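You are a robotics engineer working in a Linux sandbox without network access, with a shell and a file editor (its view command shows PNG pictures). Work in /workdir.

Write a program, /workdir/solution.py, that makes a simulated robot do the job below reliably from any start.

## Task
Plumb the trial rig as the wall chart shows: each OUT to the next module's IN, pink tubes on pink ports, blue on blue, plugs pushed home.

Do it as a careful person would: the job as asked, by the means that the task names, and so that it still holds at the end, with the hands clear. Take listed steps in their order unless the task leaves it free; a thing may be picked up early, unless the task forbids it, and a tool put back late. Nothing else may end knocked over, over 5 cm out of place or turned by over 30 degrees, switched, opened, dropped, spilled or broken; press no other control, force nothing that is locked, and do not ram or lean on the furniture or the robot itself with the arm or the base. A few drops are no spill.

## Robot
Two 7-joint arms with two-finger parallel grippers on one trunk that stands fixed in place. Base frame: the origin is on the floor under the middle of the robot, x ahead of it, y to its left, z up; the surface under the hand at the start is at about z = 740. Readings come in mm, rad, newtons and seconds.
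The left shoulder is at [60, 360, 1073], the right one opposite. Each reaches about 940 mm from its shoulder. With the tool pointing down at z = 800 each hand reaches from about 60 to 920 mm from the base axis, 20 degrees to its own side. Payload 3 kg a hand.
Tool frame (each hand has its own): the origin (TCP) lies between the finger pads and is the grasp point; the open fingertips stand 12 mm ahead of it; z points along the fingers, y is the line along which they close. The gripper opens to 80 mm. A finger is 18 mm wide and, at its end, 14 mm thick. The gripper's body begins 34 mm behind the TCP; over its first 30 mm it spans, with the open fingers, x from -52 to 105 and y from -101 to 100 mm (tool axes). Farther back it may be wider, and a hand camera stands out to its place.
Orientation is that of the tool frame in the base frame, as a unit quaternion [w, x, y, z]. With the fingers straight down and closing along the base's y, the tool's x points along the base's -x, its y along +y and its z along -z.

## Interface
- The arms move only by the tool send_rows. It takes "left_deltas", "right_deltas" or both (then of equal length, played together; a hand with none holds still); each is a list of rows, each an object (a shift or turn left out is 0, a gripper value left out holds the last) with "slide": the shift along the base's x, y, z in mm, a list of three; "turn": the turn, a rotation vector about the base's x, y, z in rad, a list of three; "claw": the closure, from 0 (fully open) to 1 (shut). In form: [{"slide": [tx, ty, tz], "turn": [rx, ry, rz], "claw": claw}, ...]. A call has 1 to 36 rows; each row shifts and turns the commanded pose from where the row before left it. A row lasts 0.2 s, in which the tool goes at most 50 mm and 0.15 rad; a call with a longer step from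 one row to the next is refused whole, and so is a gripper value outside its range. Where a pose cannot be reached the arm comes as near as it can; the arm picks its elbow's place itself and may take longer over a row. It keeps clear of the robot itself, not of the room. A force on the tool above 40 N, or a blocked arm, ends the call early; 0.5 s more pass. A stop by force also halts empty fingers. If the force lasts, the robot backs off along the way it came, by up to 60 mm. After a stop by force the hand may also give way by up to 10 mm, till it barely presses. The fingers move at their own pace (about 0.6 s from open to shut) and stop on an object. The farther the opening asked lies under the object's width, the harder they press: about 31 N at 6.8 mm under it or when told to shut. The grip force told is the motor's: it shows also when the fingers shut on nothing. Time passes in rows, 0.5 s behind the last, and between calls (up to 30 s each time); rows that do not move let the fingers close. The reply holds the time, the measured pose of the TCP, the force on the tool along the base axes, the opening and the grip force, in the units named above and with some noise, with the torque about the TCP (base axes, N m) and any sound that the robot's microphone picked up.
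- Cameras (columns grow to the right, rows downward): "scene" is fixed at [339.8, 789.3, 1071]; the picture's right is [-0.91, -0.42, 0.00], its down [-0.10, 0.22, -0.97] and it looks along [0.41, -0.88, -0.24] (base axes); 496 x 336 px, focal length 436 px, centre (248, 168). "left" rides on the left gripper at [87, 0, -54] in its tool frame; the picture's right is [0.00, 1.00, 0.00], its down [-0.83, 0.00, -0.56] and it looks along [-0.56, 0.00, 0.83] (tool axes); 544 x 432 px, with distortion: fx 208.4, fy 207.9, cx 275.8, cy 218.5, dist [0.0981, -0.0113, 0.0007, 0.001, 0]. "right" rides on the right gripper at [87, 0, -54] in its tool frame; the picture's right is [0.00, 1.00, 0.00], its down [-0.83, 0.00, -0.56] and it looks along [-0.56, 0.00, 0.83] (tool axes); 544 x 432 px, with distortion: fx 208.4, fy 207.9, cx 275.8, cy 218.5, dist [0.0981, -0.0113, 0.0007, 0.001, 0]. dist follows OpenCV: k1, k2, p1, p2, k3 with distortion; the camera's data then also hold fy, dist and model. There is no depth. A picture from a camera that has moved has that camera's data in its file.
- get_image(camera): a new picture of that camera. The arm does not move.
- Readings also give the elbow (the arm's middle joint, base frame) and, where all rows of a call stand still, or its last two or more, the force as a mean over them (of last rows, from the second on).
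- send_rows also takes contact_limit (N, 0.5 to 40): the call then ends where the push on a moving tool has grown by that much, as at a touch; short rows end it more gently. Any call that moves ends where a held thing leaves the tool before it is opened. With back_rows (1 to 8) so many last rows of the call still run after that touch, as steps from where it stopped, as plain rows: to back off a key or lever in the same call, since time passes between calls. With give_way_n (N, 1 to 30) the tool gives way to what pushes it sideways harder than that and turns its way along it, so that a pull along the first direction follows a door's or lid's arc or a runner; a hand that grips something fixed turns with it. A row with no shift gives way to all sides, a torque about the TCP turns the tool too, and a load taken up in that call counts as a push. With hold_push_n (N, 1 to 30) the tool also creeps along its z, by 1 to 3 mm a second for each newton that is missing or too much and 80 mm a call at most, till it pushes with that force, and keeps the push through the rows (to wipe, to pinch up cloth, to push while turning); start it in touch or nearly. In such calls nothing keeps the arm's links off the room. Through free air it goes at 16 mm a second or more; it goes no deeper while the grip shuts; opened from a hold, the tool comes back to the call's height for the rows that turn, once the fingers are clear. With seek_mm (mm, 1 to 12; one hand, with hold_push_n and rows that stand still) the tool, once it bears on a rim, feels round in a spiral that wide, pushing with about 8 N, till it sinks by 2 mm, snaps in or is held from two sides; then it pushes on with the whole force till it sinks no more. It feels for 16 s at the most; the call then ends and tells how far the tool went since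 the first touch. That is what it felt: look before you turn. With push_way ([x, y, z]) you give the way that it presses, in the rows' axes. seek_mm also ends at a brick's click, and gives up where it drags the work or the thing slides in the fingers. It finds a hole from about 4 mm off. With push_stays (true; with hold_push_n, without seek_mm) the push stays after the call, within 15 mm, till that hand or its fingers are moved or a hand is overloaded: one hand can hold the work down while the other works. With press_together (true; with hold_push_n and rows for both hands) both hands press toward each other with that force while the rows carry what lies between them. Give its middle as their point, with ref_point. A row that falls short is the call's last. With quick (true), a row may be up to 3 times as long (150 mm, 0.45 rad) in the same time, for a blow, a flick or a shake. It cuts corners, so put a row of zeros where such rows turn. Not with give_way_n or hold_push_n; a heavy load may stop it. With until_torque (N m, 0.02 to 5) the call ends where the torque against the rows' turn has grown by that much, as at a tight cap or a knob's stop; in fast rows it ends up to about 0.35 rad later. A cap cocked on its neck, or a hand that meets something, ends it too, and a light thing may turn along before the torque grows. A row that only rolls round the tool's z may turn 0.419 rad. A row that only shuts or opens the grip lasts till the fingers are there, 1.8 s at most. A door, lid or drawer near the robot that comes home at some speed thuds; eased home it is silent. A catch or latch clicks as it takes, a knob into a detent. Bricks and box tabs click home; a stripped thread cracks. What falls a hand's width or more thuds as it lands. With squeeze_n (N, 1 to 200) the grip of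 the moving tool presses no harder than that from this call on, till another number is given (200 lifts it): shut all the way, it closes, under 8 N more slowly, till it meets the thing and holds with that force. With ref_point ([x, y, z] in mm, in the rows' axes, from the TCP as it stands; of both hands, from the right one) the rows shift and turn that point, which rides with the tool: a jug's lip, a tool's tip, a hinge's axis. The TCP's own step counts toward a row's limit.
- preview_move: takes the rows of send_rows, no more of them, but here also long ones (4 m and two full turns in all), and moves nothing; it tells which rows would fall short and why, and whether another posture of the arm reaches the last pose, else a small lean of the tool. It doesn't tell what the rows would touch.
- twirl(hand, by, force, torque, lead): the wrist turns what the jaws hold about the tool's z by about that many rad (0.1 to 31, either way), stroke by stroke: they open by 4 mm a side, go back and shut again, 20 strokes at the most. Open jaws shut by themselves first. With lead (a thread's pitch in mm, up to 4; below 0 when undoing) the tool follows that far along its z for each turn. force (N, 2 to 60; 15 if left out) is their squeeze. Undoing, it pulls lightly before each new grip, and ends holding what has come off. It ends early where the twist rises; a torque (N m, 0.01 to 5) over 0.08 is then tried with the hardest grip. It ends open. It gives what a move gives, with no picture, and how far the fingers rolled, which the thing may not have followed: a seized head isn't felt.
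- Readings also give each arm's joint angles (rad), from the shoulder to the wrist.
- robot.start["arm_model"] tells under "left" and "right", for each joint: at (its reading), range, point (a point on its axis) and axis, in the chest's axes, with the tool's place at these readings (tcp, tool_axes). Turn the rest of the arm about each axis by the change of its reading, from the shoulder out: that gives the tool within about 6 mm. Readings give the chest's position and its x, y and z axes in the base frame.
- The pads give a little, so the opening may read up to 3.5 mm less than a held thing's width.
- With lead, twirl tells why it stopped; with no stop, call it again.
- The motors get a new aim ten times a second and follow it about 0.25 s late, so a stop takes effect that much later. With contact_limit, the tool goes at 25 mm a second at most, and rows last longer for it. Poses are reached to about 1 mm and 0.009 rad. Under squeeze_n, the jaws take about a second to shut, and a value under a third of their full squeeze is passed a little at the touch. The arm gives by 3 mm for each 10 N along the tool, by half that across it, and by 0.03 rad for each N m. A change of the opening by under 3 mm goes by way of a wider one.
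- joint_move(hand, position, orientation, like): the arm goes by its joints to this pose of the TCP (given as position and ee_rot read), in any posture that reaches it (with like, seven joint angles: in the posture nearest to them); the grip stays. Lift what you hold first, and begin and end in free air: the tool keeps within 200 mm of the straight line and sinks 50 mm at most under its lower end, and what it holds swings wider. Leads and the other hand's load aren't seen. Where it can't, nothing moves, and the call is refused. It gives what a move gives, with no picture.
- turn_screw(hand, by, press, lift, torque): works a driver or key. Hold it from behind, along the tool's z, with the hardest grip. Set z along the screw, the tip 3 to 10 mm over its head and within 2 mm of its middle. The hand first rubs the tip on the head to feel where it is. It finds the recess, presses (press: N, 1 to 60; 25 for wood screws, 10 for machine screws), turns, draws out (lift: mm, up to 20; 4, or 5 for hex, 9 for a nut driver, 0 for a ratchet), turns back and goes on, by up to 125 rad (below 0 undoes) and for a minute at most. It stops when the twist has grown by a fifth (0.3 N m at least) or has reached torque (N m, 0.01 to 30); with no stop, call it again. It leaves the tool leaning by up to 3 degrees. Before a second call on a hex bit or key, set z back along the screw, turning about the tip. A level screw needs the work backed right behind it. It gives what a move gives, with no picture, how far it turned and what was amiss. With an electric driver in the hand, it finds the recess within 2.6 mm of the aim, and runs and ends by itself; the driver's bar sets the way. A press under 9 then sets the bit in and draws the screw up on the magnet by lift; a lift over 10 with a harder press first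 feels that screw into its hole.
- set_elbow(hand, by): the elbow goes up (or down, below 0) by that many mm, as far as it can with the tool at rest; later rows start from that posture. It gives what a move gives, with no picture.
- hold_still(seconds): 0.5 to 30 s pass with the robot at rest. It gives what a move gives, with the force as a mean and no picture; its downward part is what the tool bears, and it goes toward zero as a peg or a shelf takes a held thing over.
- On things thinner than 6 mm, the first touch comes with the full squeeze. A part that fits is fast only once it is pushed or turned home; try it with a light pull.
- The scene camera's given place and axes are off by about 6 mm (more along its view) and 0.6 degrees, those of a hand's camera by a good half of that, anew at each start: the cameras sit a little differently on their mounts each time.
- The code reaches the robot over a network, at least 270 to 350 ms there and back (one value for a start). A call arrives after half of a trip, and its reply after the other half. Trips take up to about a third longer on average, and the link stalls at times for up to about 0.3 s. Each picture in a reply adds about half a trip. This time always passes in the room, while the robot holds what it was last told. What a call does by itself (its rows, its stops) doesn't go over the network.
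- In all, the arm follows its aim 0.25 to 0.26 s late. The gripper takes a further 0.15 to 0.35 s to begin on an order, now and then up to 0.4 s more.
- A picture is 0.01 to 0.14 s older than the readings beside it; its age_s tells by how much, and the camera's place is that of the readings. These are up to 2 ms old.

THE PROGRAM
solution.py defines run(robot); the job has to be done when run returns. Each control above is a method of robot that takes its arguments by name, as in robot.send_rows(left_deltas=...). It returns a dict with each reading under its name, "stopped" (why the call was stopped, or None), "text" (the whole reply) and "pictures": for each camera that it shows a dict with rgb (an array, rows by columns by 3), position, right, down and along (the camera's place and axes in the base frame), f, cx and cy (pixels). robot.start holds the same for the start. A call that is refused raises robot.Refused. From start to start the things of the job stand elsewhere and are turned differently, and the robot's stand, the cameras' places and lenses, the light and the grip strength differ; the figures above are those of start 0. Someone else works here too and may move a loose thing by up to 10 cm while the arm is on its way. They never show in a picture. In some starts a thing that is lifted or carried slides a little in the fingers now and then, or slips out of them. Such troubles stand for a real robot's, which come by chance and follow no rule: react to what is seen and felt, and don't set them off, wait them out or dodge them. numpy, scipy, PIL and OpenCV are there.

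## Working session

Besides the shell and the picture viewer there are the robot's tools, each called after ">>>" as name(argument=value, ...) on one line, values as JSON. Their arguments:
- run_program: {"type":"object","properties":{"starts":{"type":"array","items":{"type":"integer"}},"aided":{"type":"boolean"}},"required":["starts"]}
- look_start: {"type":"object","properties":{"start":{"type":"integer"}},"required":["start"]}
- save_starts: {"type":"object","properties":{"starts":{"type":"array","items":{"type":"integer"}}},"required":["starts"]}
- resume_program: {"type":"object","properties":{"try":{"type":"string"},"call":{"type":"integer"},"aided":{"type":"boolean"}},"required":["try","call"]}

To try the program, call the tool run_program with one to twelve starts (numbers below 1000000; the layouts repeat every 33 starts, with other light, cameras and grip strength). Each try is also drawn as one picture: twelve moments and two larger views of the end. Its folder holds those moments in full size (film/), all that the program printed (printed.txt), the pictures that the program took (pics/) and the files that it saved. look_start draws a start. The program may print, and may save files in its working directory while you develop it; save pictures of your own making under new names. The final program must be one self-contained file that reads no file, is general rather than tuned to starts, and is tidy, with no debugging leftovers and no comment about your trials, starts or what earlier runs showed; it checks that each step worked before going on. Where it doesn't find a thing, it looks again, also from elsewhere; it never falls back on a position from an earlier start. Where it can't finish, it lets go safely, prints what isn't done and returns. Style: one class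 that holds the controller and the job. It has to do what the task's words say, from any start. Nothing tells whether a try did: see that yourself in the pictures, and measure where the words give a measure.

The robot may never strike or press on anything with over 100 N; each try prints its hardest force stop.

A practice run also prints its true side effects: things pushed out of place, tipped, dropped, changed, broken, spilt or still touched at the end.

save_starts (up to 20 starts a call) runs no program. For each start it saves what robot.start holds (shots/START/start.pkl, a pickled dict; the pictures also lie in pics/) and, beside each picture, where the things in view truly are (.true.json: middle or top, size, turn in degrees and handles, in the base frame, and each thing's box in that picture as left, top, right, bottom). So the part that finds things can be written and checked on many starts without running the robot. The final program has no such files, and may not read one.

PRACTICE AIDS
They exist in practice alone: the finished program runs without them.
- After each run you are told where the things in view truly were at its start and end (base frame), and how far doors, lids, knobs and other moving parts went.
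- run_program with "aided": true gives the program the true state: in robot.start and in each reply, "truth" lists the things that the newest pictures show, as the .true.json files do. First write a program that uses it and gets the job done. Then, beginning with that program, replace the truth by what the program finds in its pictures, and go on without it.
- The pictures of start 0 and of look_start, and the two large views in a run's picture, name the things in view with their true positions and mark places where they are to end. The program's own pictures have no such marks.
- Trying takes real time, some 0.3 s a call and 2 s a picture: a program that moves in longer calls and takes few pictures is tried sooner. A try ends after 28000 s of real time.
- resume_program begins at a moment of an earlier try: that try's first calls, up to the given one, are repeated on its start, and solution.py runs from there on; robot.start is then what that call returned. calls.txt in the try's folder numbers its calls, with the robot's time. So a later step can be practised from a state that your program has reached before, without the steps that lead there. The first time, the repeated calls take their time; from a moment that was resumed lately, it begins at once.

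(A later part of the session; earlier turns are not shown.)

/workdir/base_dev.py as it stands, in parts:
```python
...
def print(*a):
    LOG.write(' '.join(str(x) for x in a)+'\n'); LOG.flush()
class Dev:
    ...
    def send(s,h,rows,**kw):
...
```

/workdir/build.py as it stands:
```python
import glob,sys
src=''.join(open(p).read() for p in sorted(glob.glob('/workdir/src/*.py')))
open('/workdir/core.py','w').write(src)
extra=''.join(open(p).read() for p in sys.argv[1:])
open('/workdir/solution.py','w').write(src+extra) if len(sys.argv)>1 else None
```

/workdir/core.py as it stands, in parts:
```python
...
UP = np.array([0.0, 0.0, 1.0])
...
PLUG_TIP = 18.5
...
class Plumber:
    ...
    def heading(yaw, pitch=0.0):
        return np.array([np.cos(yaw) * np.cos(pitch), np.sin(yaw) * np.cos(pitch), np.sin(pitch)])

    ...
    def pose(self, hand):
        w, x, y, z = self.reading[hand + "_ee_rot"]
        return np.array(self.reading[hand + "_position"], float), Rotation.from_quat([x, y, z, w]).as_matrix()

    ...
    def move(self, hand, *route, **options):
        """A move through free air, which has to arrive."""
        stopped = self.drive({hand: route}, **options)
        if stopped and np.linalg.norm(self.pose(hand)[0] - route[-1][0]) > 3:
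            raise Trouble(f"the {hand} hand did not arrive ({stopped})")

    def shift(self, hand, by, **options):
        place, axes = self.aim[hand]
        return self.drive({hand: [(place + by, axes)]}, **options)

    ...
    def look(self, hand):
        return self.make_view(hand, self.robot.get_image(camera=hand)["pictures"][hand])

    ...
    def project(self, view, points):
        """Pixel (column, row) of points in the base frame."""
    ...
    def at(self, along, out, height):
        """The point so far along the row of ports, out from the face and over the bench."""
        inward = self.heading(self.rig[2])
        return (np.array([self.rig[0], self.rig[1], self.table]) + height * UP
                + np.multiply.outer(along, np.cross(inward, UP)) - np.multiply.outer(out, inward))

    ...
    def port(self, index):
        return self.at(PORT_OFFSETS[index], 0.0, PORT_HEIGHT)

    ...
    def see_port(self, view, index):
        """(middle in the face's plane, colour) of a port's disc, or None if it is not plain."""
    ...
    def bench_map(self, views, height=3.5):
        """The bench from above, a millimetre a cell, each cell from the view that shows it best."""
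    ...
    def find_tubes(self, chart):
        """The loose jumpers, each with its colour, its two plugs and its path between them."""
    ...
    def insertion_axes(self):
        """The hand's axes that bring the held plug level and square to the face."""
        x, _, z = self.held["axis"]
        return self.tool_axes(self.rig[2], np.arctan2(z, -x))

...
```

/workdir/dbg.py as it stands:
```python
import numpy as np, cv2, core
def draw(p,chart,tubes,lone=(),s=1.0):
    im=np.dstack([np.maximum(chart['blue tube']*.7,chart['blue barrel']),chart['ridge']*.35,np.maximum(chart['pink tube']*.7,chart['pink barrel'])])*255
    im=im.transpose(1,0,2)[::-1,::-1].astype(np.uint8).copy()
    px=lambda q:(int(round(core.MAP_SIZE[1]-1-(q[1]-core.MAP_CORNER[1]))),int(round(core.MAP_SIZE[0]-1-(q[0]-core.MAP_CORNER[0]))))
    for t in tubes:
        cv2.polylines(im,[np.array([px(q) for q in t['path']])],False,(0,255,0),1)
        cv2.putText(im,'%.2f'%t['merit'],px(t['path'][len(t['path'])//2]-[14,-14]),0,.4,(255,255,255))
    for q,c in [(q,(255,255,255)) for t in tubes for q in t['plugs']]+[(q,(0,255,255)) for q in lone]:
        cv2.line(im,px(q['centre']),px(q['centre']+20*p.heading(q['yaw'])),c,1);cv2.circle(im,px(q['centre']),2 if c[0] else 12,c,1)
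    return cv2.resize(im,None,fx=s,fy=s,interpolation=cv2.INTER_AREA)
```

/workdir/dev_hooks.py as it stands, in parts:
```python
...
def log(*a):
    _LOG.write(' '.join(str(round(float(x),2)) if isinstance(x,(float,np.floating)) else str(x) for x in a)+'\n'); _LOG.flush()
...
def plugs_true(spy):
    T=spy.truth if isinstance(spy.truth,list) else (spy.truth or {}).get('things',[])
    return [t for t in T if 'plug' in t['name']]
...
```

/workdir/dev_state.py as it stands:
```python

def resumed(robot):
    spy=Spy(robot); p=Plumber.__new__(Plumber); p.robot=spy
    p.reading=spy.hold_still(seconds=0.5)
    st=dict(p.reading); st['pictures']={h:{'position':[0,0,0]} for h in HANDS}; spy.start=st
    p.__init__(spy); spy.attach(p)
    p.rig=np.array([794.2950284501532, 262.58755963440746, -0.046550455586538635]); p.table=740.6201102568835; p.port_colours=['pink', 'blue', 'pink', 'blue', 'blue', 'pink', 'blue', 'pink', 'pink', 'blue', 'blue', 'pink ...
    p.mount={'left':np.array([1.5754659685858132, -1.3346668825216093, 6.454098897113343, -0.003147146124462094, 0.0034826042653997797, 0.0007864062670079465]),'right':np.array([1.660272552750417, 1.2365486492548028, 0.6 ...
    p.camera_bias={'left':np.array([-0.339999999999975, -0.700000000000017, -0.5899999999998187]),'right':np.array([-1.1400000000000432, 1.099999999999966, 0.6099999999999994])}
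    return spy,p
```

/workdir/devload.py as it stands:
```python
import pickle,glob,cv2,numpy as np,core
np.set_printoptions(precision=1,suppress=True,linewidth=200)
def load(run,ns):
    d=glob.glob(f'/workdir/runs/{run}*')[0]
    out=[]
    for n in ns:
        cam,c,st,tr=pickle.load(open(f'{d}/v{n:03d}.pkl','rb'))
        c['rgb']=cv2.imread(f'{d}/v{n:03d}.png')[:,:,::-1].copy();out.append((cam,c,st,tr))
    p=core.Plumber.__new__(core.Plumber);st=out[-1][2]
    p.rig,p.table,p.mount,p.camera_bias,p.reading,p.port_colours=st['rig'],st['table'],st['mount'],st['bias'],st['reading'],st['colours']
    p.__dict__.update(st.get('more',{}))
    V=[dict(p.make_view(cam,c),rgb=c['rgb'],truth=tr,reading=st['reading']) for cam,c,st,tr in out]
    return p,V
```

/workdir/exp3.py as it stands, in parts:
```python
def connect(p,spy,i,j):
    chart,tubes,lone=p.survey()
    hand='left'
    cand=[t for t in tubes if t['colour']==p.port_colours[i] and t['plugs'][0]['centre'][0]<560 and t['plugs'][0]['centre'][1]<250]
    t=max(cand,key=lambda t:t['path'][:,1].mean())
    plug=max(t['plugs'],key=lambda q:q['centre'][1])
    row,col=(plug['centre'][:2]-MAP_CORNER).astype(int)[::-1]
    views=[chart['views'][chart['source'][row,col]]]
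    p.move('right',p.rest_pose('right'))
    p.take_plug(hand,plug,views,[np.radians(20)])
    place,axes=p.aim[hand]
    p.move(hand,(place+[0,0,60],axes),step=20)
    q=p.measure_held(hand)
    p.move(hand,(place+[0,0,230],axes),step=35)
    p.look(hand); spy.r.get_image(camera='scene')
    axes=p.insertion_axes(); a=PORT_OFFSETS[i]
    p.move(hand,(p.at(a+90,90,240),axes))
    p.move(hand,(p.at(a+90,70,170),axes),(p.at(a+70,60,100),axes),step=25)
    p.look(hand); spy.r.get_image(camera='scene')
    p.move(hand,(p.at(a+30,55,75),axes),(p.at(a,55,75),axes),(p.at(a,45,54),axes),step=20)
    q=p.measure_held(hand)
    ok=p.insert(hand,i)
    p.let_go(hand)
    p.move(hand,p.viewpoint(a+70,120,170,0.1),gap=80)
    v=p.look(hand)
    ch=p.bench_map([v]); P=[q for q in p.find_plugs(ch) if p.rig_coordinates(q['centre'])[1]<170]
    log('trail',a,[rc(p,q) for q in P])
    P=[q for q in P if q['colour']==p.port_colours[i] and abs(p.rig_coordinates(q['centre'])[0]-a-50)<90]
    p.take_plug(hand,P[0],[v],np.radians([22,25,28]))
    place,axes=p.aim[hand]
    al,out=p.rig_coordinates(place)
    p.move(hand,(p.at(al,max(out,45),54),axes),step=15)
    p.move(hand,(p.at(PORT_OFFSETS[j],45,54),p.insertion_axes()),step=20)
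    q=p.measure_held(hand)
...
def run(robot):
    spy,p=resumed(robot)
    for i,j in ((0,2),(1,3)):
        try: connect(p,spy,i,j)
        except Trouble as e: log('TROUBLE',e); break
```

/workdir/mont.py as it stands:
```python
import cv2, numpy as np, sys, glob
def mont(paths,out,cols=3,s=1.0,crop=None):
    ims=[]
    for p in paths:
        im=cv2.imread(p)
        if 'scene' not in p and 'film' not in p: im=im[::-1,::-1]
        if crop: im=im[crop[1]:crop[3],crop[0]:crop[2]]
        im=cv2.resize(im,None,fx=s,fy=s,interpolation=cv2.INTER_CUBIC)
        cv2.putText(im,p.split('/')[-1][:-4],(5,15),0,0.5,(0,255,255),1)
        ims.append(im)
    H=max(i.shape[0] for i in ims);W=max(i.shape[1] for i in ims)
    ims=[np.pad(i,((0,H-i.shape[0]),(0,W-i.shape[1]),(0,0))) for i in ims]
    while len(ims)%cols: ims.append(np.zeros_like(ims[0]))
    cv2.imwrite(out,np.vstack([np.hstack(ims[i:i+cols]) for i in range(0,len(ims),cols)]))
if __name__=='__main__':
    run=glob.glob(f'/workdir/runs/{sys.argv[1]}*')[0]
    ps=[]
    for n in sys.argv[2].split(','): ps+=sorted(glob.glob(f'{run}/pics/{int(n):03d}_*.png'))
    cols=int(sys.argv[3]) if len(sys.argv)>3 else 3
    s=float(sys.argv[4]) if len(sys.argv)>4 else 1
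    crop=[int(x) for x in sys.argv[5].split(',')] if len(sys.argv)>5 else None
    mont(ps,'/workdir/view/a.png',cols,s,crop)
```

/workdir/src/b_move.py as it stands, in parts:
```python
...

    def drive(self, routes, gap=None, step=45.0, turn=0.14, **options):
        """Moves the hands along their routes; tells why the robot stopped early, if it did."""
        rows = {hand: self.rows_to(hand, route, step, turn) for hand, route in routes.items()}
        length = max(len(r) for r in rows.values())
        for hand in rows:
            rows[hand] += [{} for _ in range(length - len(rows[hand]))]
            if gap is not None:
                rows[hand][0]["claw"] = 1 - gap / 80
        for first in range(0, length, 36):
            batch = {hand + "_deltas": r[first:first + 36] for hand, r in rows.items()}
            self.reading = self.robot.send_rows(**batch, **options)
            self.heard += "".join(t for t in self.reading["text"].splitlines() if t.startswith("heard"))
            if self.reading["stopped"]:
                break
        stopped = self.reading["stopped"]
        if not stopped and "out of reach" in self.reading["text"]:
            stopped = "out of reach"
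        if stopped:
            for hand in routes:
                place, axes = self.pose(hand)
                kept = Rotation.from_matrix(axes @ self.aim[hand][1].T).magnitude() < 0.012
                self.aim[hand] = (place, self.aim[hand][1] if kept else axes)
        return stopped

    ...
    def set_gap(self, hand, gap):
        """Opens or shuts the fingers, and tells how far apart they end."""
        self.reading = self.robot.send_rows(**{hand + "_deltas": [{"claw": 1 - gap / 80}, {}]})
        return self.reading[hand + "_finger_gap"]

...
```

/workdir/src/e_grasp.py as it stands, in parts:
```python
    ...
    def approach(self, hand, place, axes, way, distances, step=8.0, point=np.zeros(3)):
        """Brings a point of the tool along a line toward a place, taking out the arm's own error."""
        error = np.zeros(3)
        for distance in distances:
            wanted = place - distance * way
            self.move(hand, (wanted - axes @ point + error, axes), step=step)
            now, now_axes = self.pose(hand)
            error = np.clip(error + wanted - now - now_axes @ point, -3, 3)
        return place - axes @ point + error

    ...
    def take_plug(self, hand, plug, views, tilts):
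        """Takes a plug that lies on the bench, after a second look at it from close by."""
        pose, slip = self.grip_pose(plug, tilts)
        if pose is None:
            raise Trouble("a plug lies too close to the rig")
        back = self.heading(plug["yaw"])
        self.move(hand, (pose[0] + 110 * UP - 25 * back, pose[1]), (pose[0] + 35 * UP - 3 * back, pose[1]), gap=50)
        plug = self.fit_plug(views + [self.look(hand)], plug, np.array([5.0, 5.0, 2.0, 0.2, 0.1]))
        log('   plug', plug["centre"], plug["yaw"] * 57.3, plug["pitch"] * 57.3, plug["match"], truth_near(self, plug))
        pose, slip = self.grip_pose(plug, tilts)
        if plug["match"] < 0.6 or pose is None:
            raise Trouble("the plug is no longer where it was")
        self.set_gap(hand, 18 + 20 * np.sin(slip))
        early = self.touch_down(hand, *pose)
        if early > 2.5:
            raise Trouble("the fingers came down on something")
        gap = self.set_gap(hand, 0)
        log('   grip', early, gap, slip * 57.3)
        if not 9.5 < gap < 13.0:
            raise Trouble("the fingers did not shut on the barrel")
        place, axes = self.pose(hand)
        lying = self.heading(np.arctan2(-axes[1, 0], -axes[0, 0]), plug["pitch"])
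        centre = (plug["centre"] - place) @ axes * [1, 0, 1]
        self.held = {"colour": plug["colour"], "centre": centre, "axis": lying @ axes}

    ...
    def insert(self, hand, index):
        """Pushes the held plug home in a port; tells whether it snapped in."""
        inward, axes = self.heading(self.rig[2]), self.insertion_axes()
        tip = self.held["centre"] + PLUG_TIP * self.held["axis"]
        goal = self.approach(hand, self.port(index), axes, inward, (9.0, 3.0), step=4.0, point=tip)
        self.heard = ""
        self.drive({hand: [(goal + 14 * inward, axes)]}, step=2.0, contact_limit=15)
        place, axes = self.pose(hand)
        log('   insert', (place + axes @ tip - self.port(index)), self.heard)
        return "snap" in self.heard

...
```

View /workdir/view/a.png

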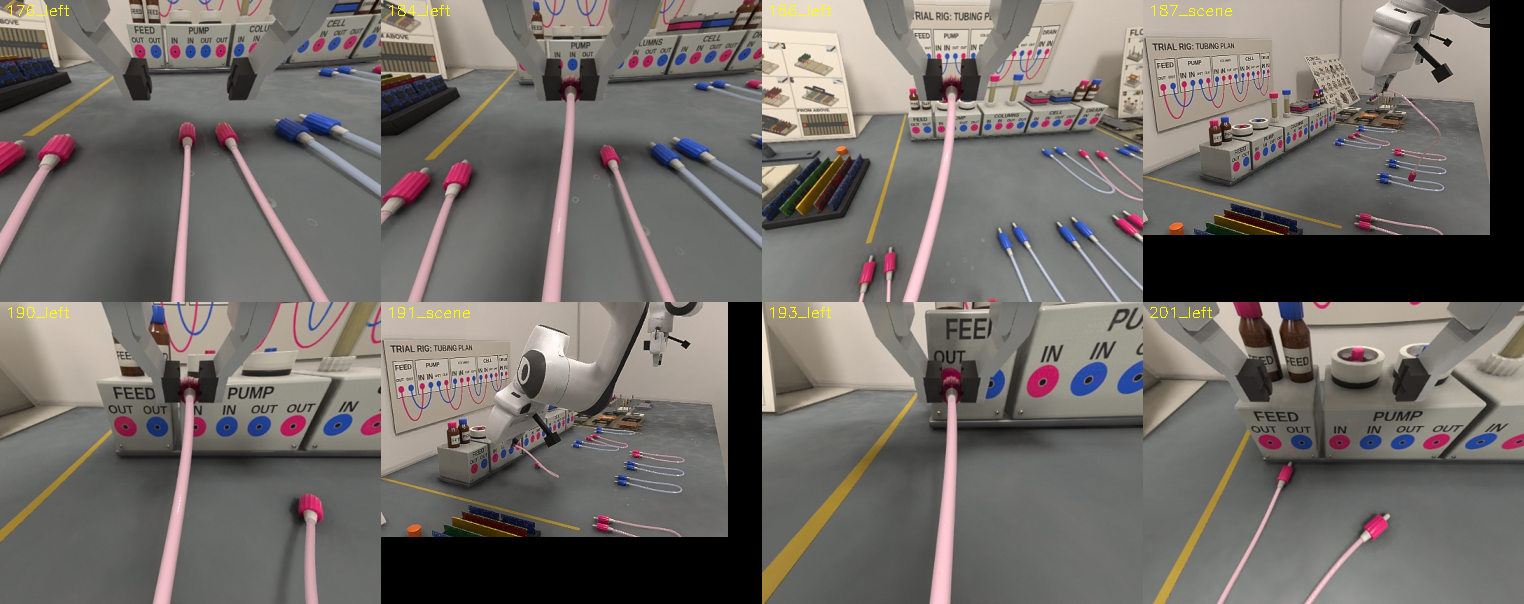

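```bash
cd /workdir && python3 - <<'E'
from devload import *
p,V=load('011',[10,17,22,24,31])
def crop(v,P,r=38,s=6):
    c=p.project(v,P); im=v['rgb'][:,:,::-1]
    a,b=np.meshgrid(np.arange(r,-r,-1/s),np.arange(r,-r,-1/s))
    return cv2.remap(np.ascontiguousarray(im),(c[0]+a).astype('f4'),(c[1]+b).astype('f4'),cv2.INTER_CUBIC)
def tcp(v):
    p.reading=v['reading'];return p.pose('left')
ims=[crop(V[0],[483.6,197.9,746.5])]
for v in V[1:4]:
    pl,ax=tcp(v); ims.append(crop(v,pl+ax@[-2.7,0,9.3]))
ims.append(crop(V[4],[775,252,746]));ims.append(crop(V[4],[712,154,746]))
cv2.imwrite('view/a.png',np.vstack([np.hstack(ims[:3]),np.hstack(ims[3:])]))
for v in V[2:]:
    for i in range(6):
        s=p.see_port(v,i)
        if s: print(i,s[0]-p.port(i),end='; ')
    print()
print(p.port(0))
for v in V[:4]:
    pl,ax=tcp(v)
    for t in v['truth']:
        if 'plug' in t['name'] and np.linalg.norm(np.array(t['centre'])-pl)<60: print(t,(t['centre']-pl)@ax)
E
grep -n "#27" runs/011_start0/log.txt
```

```text
0 [0.  0.1 0.2]; 1 [0.  0.1 0.2]; 3 [0.  0.1 0.3]; 4 [0.  0.1 0.3]; 5 [0.  0.1 0.3]; 
2 [0.  0.2 0.3]; 3 [0.  0.2 0.3]; 
0 [-0.  -0.1  0.2]; 1 [-0.  -0.1  0.3]; 2 [-0.  -0.   0.2]; 3 [0.  0.  0.3]; 4 [0.  0.  0.2]; 5 [0.  0.1 0.3]; 
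[794.3 262.6 785.9]
{'name': 'pink luer plug', 'centre': [484.0, 198.0, 746.0], 'size': [12.0, 12.0, 37.0], 'yaw': -97.0, 'tilt': 90, 'foot_top_z': [740.0, 753.0]} [ 6.2  1.1 43.8]
{'name': 'pink luer plug', 'centre': [478.0, 167.0, 746.0], 'size': [12.0, 12.0, 37.0], 'yaw': -93.0, 'tilt': 90, 'foot_top_z': [740.0, 752.0]} [  7.8 -30.5  43.2]
{'name': 'pink luer plug', 'centre': [483.0, 199.0, 806.0], 'size': [12.0, 12.0, 37.0], 'yaw': -98.0, 'tilt': 90, 'foot_top_z': [800.0, 813.0]} [-3.2  0.   9.6]
{'name': 'pink luer plug', 'centre': [738.0, 194.0, 832.0], 'size': [12.0, 12.0, 37.0], 'yaw': -93.0, 'tilt': 94, 'foot_top_z': [824.0, 840.0]} [-3.3 -0.9  8.7]
{'name': 'pink luer plug', 'centre': [756.0, 263.0, 787.0], 'size': [12.0, 12.0, 37.0], 'yaw': -93.0, 'tilt': 94, 'foot_top_z': [779.0, 794.0]} [-3.2 -0.1  9.1]
31:  #27 t304 l [769.3, 262.9, 792.5] F[-2.5, 0.4, 0.6] g11.1 stopped in row 7 (left hand): the force on the tool changed by as much as was asked; the c
```

View /workdir/view/a.png

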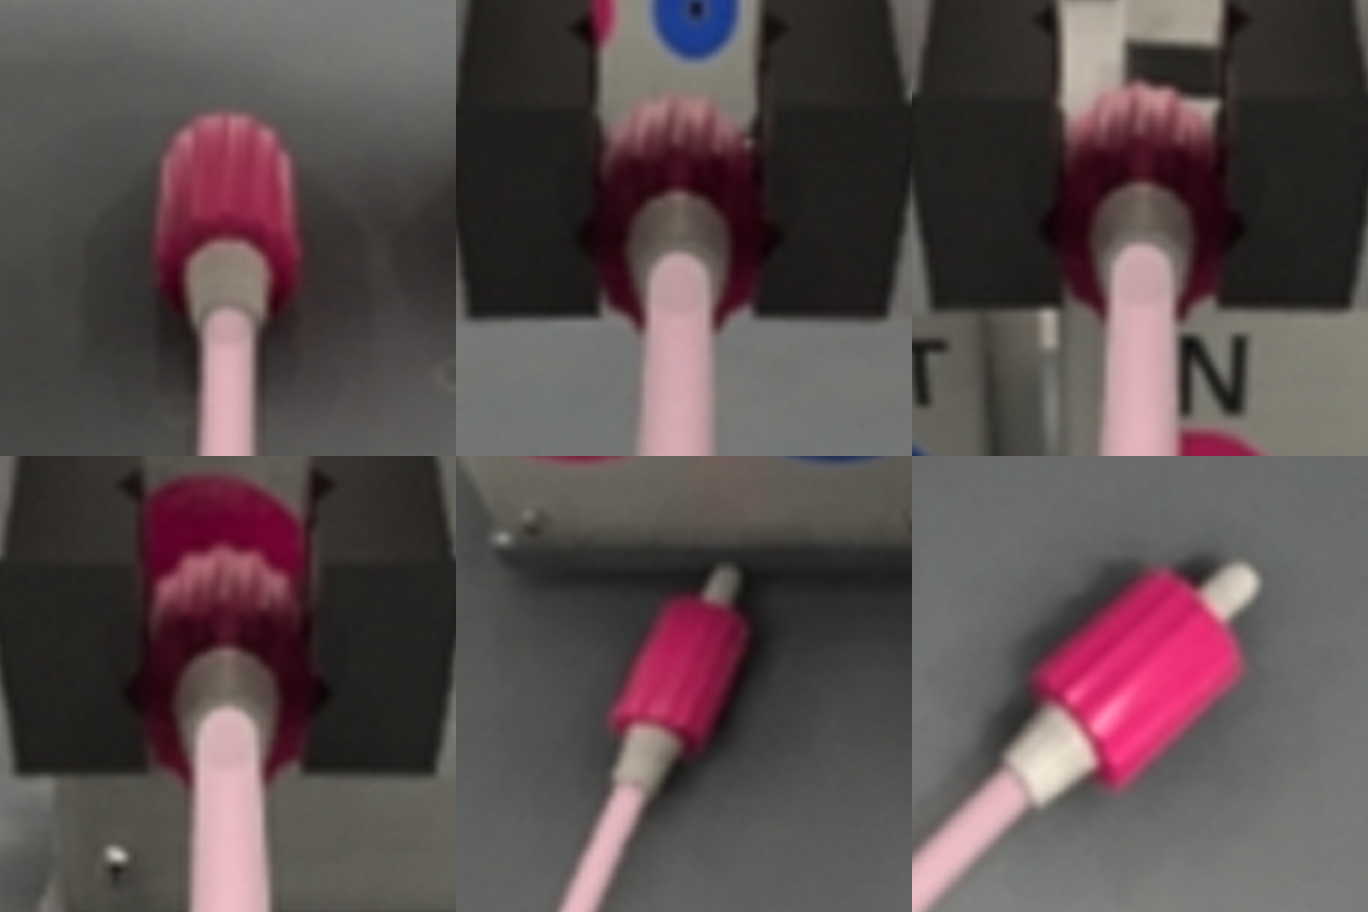

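```bash
cd /workdir && tail -16 runs/011_start0/calls.txt | cut -c1-100
cat > exp4.py <<'E'
def run(robot):
    spy,p=resumed(robot); hand='left'
    t=np.radians(20)
    p.held={'colour':'pink','centre':np.array([-3.2,0,9.2]),'axis':np.array([-np.cos(t),0,np.sin(t)])}
    inward,axes=p.heading(p.rig[2]),p.insertion_axes(); left=np.cross(UP,inward)
    tip=p.held['centre']+PLUG_TIP*p.held['axis']
    def err(w):
        place,ax=p.pose(hand); d=place+ax@tip-w
        return np.array([d@inward,d@left,d[2]])
    def line(target):
        e=np.zeros(3)
        for k in range(3):
            p.move(hand,(target-15*inward-axes@tip+e,axes),step=10)
            p.move(hand,(target-2.5*inward-axes@tip+e,axes),step=5)
            d=err(target-2.5*inward); log('    pass',d)
            if np.hypot(d[1],d[2])<0.4: break
            e=e-d[1]*left-d[2]*UP
    for mode,dy,dz in [('p',0,0),('p',0,1.5),('p',0,-1.5),('p',1.5,0),('p',-1.5,0),('p',0,2.5),('p',0,-2.5),('s',0,0),('s',0,3),('s',0,-3),('s',3,0),('s',-2,4)]:
        target=p.port(0)+dy*left+dz*UP
        line(target); p.heard=''
        if mode=='p': p.shift(hand,16*inward,step=2,contact_limit=15)
        else:
            p.reading=spy.send_rows(left_deltas=[{}]*6,hold_push_n=15,seek_mm=5,push_way=inward.tolist())
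            log('   ',p.reading['text'][-420:].replace('\n','|'))
            p.aim[hand]=(p.pose(hand)[0],axes)
        log(mode,dy,dz,'->',err(p.port(0)),p.heard)
        p.shift(hand,-20*inward,step=4)
        if mode=='s' or dz==-2.5:
            p.look(hand); place,ax=p.pose(hand)
            log('   true',[((t['centre']-place)@ax,t['tilt'],t['yaw']) for t in plugs_true(spy) if np.linalg.norm(t['centre']-place)<30])
E
python3 build.py dev_hooks.py dev_state.py exp4.py
```

```text
156 286.0 s send_rows
157 286.5 s get_image
158 287.1 s get_image
159 289.7 s send_rows
160 292.9 s send_rows
161 293.3 s get_image
162 293.9 s get_image
163 296.9 s send_rows
164 297.3 s get_image
165 300.1 s send_rows
166 301.3 s send_rows
167 303.6 s send_rows
168 305.4 s send_rows
169 307.7 s send_rows
170 309.9 s send_rows
171 310.4 s get_image
```

>>> resume_program(try="011_start0", call=164, aided=true)

```text
start 0: the program ran to its end; ended at 495 s after 97 calls; force stops 0; side effects: tb pink tube2 a is still touched; picture: runs/012_start0/film.png
truly, at the start (base frame, mm): pink jumper tube middle [609.0, 231.0, 745.0]; pink luer plug middle [662.0, 293.0, 746.0], turned -56.0 degrees; pink luer plug middle [686.0, 259.0, 747.0], turned -56.0 degrees; blue jumper tube middle [540.0, 104.0, 743.0]; blue luer plug middle [612.0, 144.0, 746.0], turned -75.0 degrees; blue luer plug middle [622.0, 106.0, 746.0], turned -75.0 degrees; pink jumper tube middle [631.0, 202.0, 743.0]; pink luer plug middle [710.0, 182.0, 746.0], turned -119.0 degrees; pink luer plug middle [691.0, 147.0, 746.0], turned -118.0 degrees; blue jumper tube middle [584.0, 16.0, 744.0]; blue luer plug middle [662.0, 48.0, 746.0], turned -83.0 degrees; blue luer plug middle [665.0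, -3.0, 750.0], turned -88.0 degrees; pink jumper tube middle [653.0, -25.0, 743.0]; pink luer plug middle [732.0, -16.0, 746.0], turned -100.0 degrees; pink luer plug middle [731.0, -55.0, 746.0], turned -99.0 degrees; blue jumper tube middle [600.0, -129.0, 743.0]
truly, at the end (base frame, mm): pink jumper tube middle [393.0, 289.0, 743.0]; pink luer plug middle [469.0, 311.0, 746.0], turned -87.0 degrees; pink luer plug middle [475.0, 285.0, 746.0], turned -81.0 degrees; blue jumper tube middle [402.0, 91.0, 743.0]; blue luer plug middle [478.0, 114.0, 746.0], turned -87.0 degrees; blue luer plug middle [484.0, 85.0, 746.0], turned -82.0 degrees; pink jumper tube middle [685.0, 245.0, 759.0]; pink luer plug middle [764.0, 264.0, 786.0], turned -93.0 degrees; pink luer plug middle [753.0, 186.0, 746.0], turned -117.0 degrees; blue jumper tube middle [402.0, -10.0, 743.0]; blue luer plug middle [478.0, 13.0, 746.0], turned -87.0 degrees; blue luer plug middle [483.0, -18.0, 746.0], turned -83.0 degrees; pink jumper tube middle [405.0, -109.0, 743.0]; pink luer plug middle [481.0, -86.0, 746.0], turned -87.0 degrees; pink luer plug middle [487.0, -113.0, 746.0], turned -81.0 degrees; blue jumper tube middle [600.0, -129.0, 743.0]
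```

```bash
cd /workdir; grep -v '^  #' runs/012_start0/log.txt | cut -c1-520
```

```text
    pass [-0.2  0.4  0.9]
    pass [-0.5 -0.6 -1. ]
    pass [-0.4  1.   0.7]
p 0 0 -> [ 8.5 -0.2 -0.2] heard: snap
    pass [-0.1 -0.1  0.5]
    pass [-0.1  0.8  0.1]
    pass [ 0.1 -0.6  0.2]
p 0 1.5 -> [ 8.3 -0.2  0.5] heard: snap
    pass [ 0.6 -0.3  1.5]
    pass [ 0.1  0.1 -1.1]
    pass [ 0.3 -0.9  0.4]
p 0 -1.5 -> [-0.1 -1.4 -1.5] 
    pass [0.1 0.9 1.3]
    pass [ 0.1  0.2 -0.6]
    pass [-0.6 -1.7 -0.2]
p 1.5 0 -> [ 8.7 -0.2  0.2] heard: snap
    pass [-0.8  0.5  0.5]
    pass [-0.4  0.6 -0.6]
    pass [-0.6 -0.6 -0.2]
p -1.5 0 -> [ 8.7 -0.5  0. ] heard: snap
    pass [-0.4 -1.1  0.4]
    pass [-0.5 -0.7 -0.4]
    pass [-0.5 -0.3 -0.1]
p 0 2.5 -> [-0.2 -0.4  2.3] 
    pass [-0.2  1.   0.9]
    pass [-0.1  0.2 -0.5]
    pass [ 0.1 -0.   0.6]
p 0 -2.5 -> [-0.2 -0.6 -2.7] 
   true [(array([-2.7, -0.3, 10.3]), 90, -92.0)]
    pass [0.2 0.2 1. ]
    pass [ 0.9 -0.3 -0.2]
    09, 0.85, -0.169]|right_elbow: [55.9, -359.3, 1399.5]|left joints allow a turn about the tool's z of: [4.363, -2.618]|the left tool went since the first touch: [5.8, -0.1, 0.2]|chest position: [0.1, -0.2, 1072.9]|chest axes: [[1.0, 0.0, -0.0001], [0.0, 1.0, 0.0], [0.0001, 0.0, 1.0]]|heard: snap|stopped in row 6 (left hand): it sank and bears again, or is held from two sides; the commanded pose is now the measured one
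s 0 0 -> [ 8.8 -0.4 -0. ] 
   true [(array([-3.1,  0. ,  9.7]), 90, -93.0)]
    pass [-0.6  0.2 -0.4]
    pass [-0.6  0.  -0. ]
    6, 0.009, 0.85, -0.169]|right_elbow: [55.9, -359.3, 1399.5]|left joints allow a turn about the tool's z of: [4.363, -2.618]|the left tool went since the first touch: [9.2, -0.4, -2.5]|chest position: [0.1, -0.2, 1072.9]|chest axes: [[1.0, 0.0, 0.0], [0.0, 1.0, 0.0], [0.0, 0.0, 1.0]]|heard: snap|stopped in row 6 (left hand): it sank and bears again, or is held from two sides; the commanded pose is now the measured one
s 0 3 -> [ 8.8 -0.3  0. ] 
   true [(array([-2.5,  0.2, 10.2]), 87, -93.0)]
    pass [-0.3 -0.5 -0.4]
    pass [-0.1 -0.  -0.3]
    66, 0.009, 0.85, -0.169]|right_elbow: [55.9, -359.3, 1399.5]|left joints allow a turn about the tool's z of: [4.363, -2.443]|the left tool went since the first touch: [8.9, -0.8, 2.7]|chest position: [0.0, -0.2, 1072.9]|chest axes: [[1.0, 0.0, 0.0], [0.0, 1.0, 0.0], [0.0, 0.0, 1.0]]|heard: snap|stopped in row 6 (left hand): it sank and bears again, or is held from two sides; the commanded pose is now the measured one
s 0 -3 -> [ 8.8 -0.3 -0.6] 
   true [(array([-2.7,  0.5,  9.5]), 88, -93.0)]
    pass [-0.4 -0.7 -1.7]
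    pass [-1.1  1.   0.5]
    pass [-0.2 -0.5 -0.1]
    6, 0.009, 0.85, -0.169]|right_elbow: [55.9, -359.3, 1399.5]|left joints allow a turn about the tool's z of: [4.363, -2.443]|the left tool went since the first touch: [8.3, -3.1, -0.5]|chest position: [0.0, -0.2, 1072.9]|chest axes: [[1.0, 0.0, 0.0], [0.0, 1.0, 0.0], [0.0, 0.0, 1.0]]|heard: snap|stopped in row 6 (left hand): it sank and bears again, or is held from two sides; the commanded pose is now the measured one
s 3 0 -> [ 8.9 -0.2 -0.9] 
   true [(array([-2.8,  0.2,  9.1]), 87, -93.0)]
    pass [-0.6 -0.6 -2.1]
    pass [-0.7  0.6 -0.2]
    pass [-0.2  0.1  0.4]
    66, 0.009, 0.85, -0.169]|right_elbow: [55.9, -359.3, 1399.5]|left joints allow a turn about the tool's z of: [4.363, -2.443]|the left tool went since the first touch: [8.8, 1.3, -4.8]|chest position: [0.0, -0.2, 1072.9]|chest axes: [[1.0, 0.0, 0.0], [0.0, 1.0, 0.0], [0.0, 0.0, 1.0]]|heard: snap|stopped in row 6 (left hand): it sank and bears again, or is held from two sides; the commanded pose is now the measured one
s -2 4 -> [ 8.8 -0.1 -1. ] 
   true [(array([-1.5,  0. ,  9.3]), 85, -93.0)]
```

```bash
cd /workdir
python3 - <<'E'
s=open('src/e_grasp.py').read()
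s=s.replace('''        goal = self.approach(hand, self.port(index), axes, inward, (9.0, 3.0), step=4.0, point=tip)
        self.heard = ""
        self.drive({hand: [(goal + 14 * inward, axes)]}, step=2.0, contact_limit=15)
        place, axes = self.pose(hand)
''','''        self.approach(hand, self.port(index), axes, inward, (12.0, 3.0), step=5.0, point=tip)
        self.heard = ""
        self.send(**{hand + "_deltas": [{}] * 6}, hold_push_n=15, seek_mm=5, push_way=inward.tolist())
        self.aim[hand] = place, axes = self.pose(hand)
''')
s=s.replace("np.array([5.0, 5.0, 2.0, 0.2, 0.1]))","np.array([5.0, 5.0, 0.3, 0.2, 0.002]))")
s=s.replace("            error = np.clip(error + wanted - now - now_axes @ point, -3, 3)","            error = np.clip(error + 0.6 * (wanted - now - now_axes @ point), -3, 3)")
open('src/e_grasp.py','w').write(s)
s=open('src/b_move.py').read()
s=s.replace('''            self.reading = self.robot.send_rows(**batch, **options)
            self.heard += "".join(t for t in self.reading["text"].splitlines() if t.startswith("heard"))
''','''            self.send(**batch, **options)
''')
s=s.replace('''    def drive(self''','''    def send(self, **call):
        self.reading = self.robot.send_rows(**call)
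        self.heard += "".join(t for t in self.reading["text"].splitlines() if t.startswith("heard"))

    def drive(self''')
s=s.replace('''self.reading = self.robot.send_rows(**{hand + "_deltas": [{"claw": 1 - gap / 80}, {}]})''','''self.send(**{hand + "_deltas": [{"claw": 1 - gap / 80}, {}]})''')
open('src/b_move.py','w').write(s)
s=open('exp3.py').read()
s=s.replace("""    p.look(hand); spy.r.get_image(camera='scene')
    axes=p.insertion""","""    axes=p.insertion""")
s=s.replace("""    p.look(hand); spy.r.get_image(camera='scene')
    p.move(hand,(p.at(a+30""","""    spy.r.get_image(camera='scene')
    p.move(hand,(p.at(a+30""")
s=s.replace("t['plugs'][0]['centre'][0]<560 and t['plugs'][0]['centre'][1]<250]","np.linalg.norm(t['plugs'][0]['centre']-t['plugs'][1]['centre'])>28.5 and t['plugs'][0]['centre'][1]>-130]")
s=s.replace("((0,2),(1,3))","((0,2),(1,3),(4,6))")
s=s.replace("""    v=p.look(hand)
def""","""    v=p.look(hand); spy.r.get_image(camera='scene')
def""")
open('exp3.py','w').write(s)
E
python3 build.py dev_hooks.py dev_state.py exp3.py
```

```text
(no output)
```

>>> resume_program(try="009_start0", call=138, aided=true)

```text
start 0: the program ran to its end; ended at 410 s after 83 calls; force stops 0; side effects: tb pink tube2 is still touched; picture: runs/013_start0/film.png
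truly, at the start (base frame, mm): pink jumper tube middle [609.0, 231.0, 745.0]; pink luer plug middle [662.0, 293.0, 746.0], turned -56.0 degrees; pink luer plug middle [686.0, 259.0, 747.0], turned -56.0 degrees; blue jumper tube middle [540.0, 104.0, 743.0]; blue luer plug middle [612.0, 144.0, 746.0], turned -75.0 degrees; blue luer plug middle [622.0, 106.0, 746.0], turned -75.0 degrees; pink jumper tube middle [631.0, 202.0, 743.0]; pink luer plug middle [710.0, 182.0, 746.0], turned -119.0 degrees; pink luer plug middle [691.0, 147.0, 746.0], turned -118.0 degrees; blue jumper tube middle [584.0, 16.0, 744.0]; blue luer plug middle [662.0, 48.0, 746.0], turned -83.0 degrees; blue luer plug middle [665.0, -3.0, 750.0], turned -88.0 degrees; pink jumper tube middle [653.0, -25.0, 743.0]; pink luer plug middle [732.0, -16.0, 746.0], turned -100.0 degrees; pink luer plug middle [731.0, -55.0, 746.0], turned -99.0 degrees; blue jumper tube middle [600.0, -129.0, 743.0]
truly, at the end (base frame, mm): pink jumper tube middle [393.0, 289.0, 743.0]; pink luer plug middle [469.0, 311.0, 746.0], turned -87.0 degrees; pink luer plug middle [475.0, 285.0, 746.0], turned -81.0 degrees; blue jumper tube middle [686.0, 212.0, 759.0]; blue luer plug middle [783.0, 228.0, 785.0], turned -93.0 degrees; blue luer plug middle [703.0, 115.0, 746.0], turned -154.0 degrees; pink jumper tube middle [706.0, 228.0, 770.0]; pink luer plug middle [784.0, 263.0, 785.0], turned -92.0 degrees; pink luer plug middle [780.0, 185.0, 785.0], turned -93.0 degrees; blue jumper tube middle [402.0, -10.0, 743.0]; blue luer plug middle [478.0, 13.0, 746.0], turned -87.0 degrees; blue luer plug middle [483.0, -18.0, 746.0], turned -83.0 degrees; pink jumper tube middle [405.0, -109.0, 743.0]; pink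 luer plug middle [481.0, -86.0, 746.0], turned -87.0 degrees; pink luer plug middle [487.0, -113.0, 746.0], turned -81.0 degrees; blue jumper tube middle [600.0, -129.0, 743.0]
```

```bash
cd /workdir; grep -v '^  #' runs/013_start0/log.txt | cut -c1-220;  ls runs/013_start0/pics | grep png | tr '\n' ' '
```

```text
   plug [484.4 198.  746.8] -7.94 -0.02 0.86 err [0.4 0.  0.8] -1
   grip -0.37 11.2 0.0
   held [-2.9 -0.   9.4] -> [-3.1  0.3  9.2] pitch -0.14 -4.76 yaw -7.52 -8.35 0.79 err [0.5 0.6 0.2] -0
   held [-2.9 -0.   9.4] -> [-4.6  0.3  4.4] pitch 0.05 25.07 yaw -2.66 -2.61 0.78 err [ 0.9 -0.1  6.2] 0
   insert [ 8.6 -0.6 -0.3] heard: snap
trail 0.0 ['(pink a115 o86 h6 yaw-63 p-0 m0.94)']
   plug [702.7 151.3 746.9] -65.62 -0.04 0.82 err [0.7 0.3 0.9] 0
   grip -0.44 11.0 6.0
   held [-1.8 -0.  10.1] -> [-3.1  0.8  7.2] pitch 0.06 14.09 yaw -2.91 -3.49 0.87 err [-0.6  0.7  4. ] -1
   insert [ 9.  -0.5 -0.8] heard: snap
   plug [478.4 114.4 746.8] 2.03 -0.03 0.86 err [0.4 0.4 0.8] -1
   grip -0.27 11.0 0.0
   held [-3.1  0.   9.4] -> [-3.  0. 10.] pitch -0.03 -5.43 yaw 2.0 1.44 0.71 err [0.2 0.6 0.2] -1
   held [-3.1  0.   9.4] -> [-4.8  0.6  4.5] pitch -0.25 25.26 yaw -2.41 -2.03 0.77 err [-0.   0.6  6. ] -0
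   insert [ 8.4 -0.5 -0.7] heard: snap
trail 35.0 ['(blue a151 o83 h6 yaw-62 p-0 m0.96)']
   plug [703.9 115.6 747. ] -63.5 -0.07 0.79 err [0.9 0.6 1. ] 1
TROUBLE the fingers came down on something
168_left.png 169_right.png 171_left.png 172_right.png 176_left.png 184_left.png 188_scene.png 190_left.png 198_left.png 200_left.png 209_left.png 216_left.png 217_scene.png 219_left.png 220_right.png 222_left.png 223_right.png 227_left.png 234_left.png 239_scene.png 241_left.png 248_left.png 251_left.png 
```

```bash
cd /workdir && tail -7 runs/013_start0/log.txt | cut -c1-220; python3 mont.py 013 198,200,209,216,217,239,248,251 4 0.7
```

```text
  #76 img left
   plug [703.9 115.6 747. ] -63.5 -0.07 0.79 err [0.9 0.6 1. ] 1
  #77 t406 l [701.3, 124.8, 788.3] F[-0.5, 0.6, -0.3] g20.0
  #78 t407 l [701.5, 121.9, 769.8] F[0.2, -0.4, -0.4] g20.0
  #79 t408 l [700.3, 121.1, 761.6] F[0.4, -1.1, 0.4] g20.0
  #80 t410 l [700.6, 121.4, 760.9] F[-0.7, -0.6, 0.7] g20.0 stopped in row 4 (left hand): the force on the tool changed by as much as was asked; the c
TROUBLE the fingers came down on something
```

View /workdir/view/a.png

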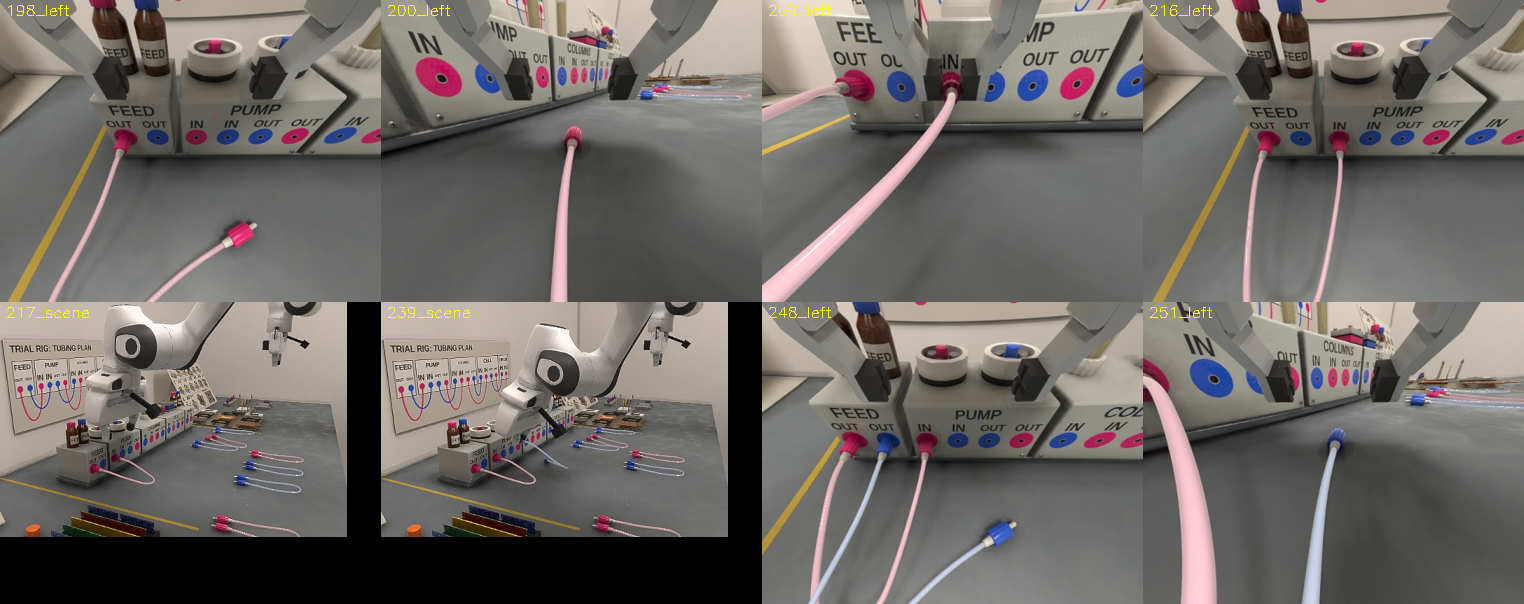

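```bash
cd /workdir
python3 - <<'E'
from devload import *
import dbg
p,V=load('013',[3,4,6,7])
import re
ns=[int(l.split()[0][1:]) for l in open('runs/013_start0/log.txt') if ' img ' in l]
print(ns)
p,V=load('013',ns[11:15])
ch=p.bench_map(V);t,l=p.find_tubes(ch)
print([(q['colour'],q['centre'],q['match']) for q in l])
im=dbg.draw(p,ch,t,l)
p,V=load('008',[18,21,9])
rows=[]
for v in V:
  row=[]
  for h in (10,20,30,40):
    X,Y=np.meshgrid(np.arange(860,540,-2.),np.arange(-340,-556,-.8),indexing='ij')
    px=p.project(v,np.stack([X,Y,np.full_like(X,740+h)],-1)).astype('f4')
    i2=cv2.remap(np.ascontiguousarray(v['rgb'][:,:,::-1]),px[...,0],px[...,1],1)
    i2[::20,:]=i2[::20,:]//2+100; i2[:,::27]=i2[:,::27]//2+100
    row.append(i2)
  rows.append(np.hstack(row))
cv2.imwrite('view/a.png',np.vstack([im]+rows))
E
```

```text
[3, 4, 6, 7, 10, 17, 22, 29, 31, 39, 46, 48, 49, 51, 52, 55, 62, 67, 74, 76]
[('blue', array([679. , 411.1, 746.8]), np.float64(0.6502415876779452))]
```

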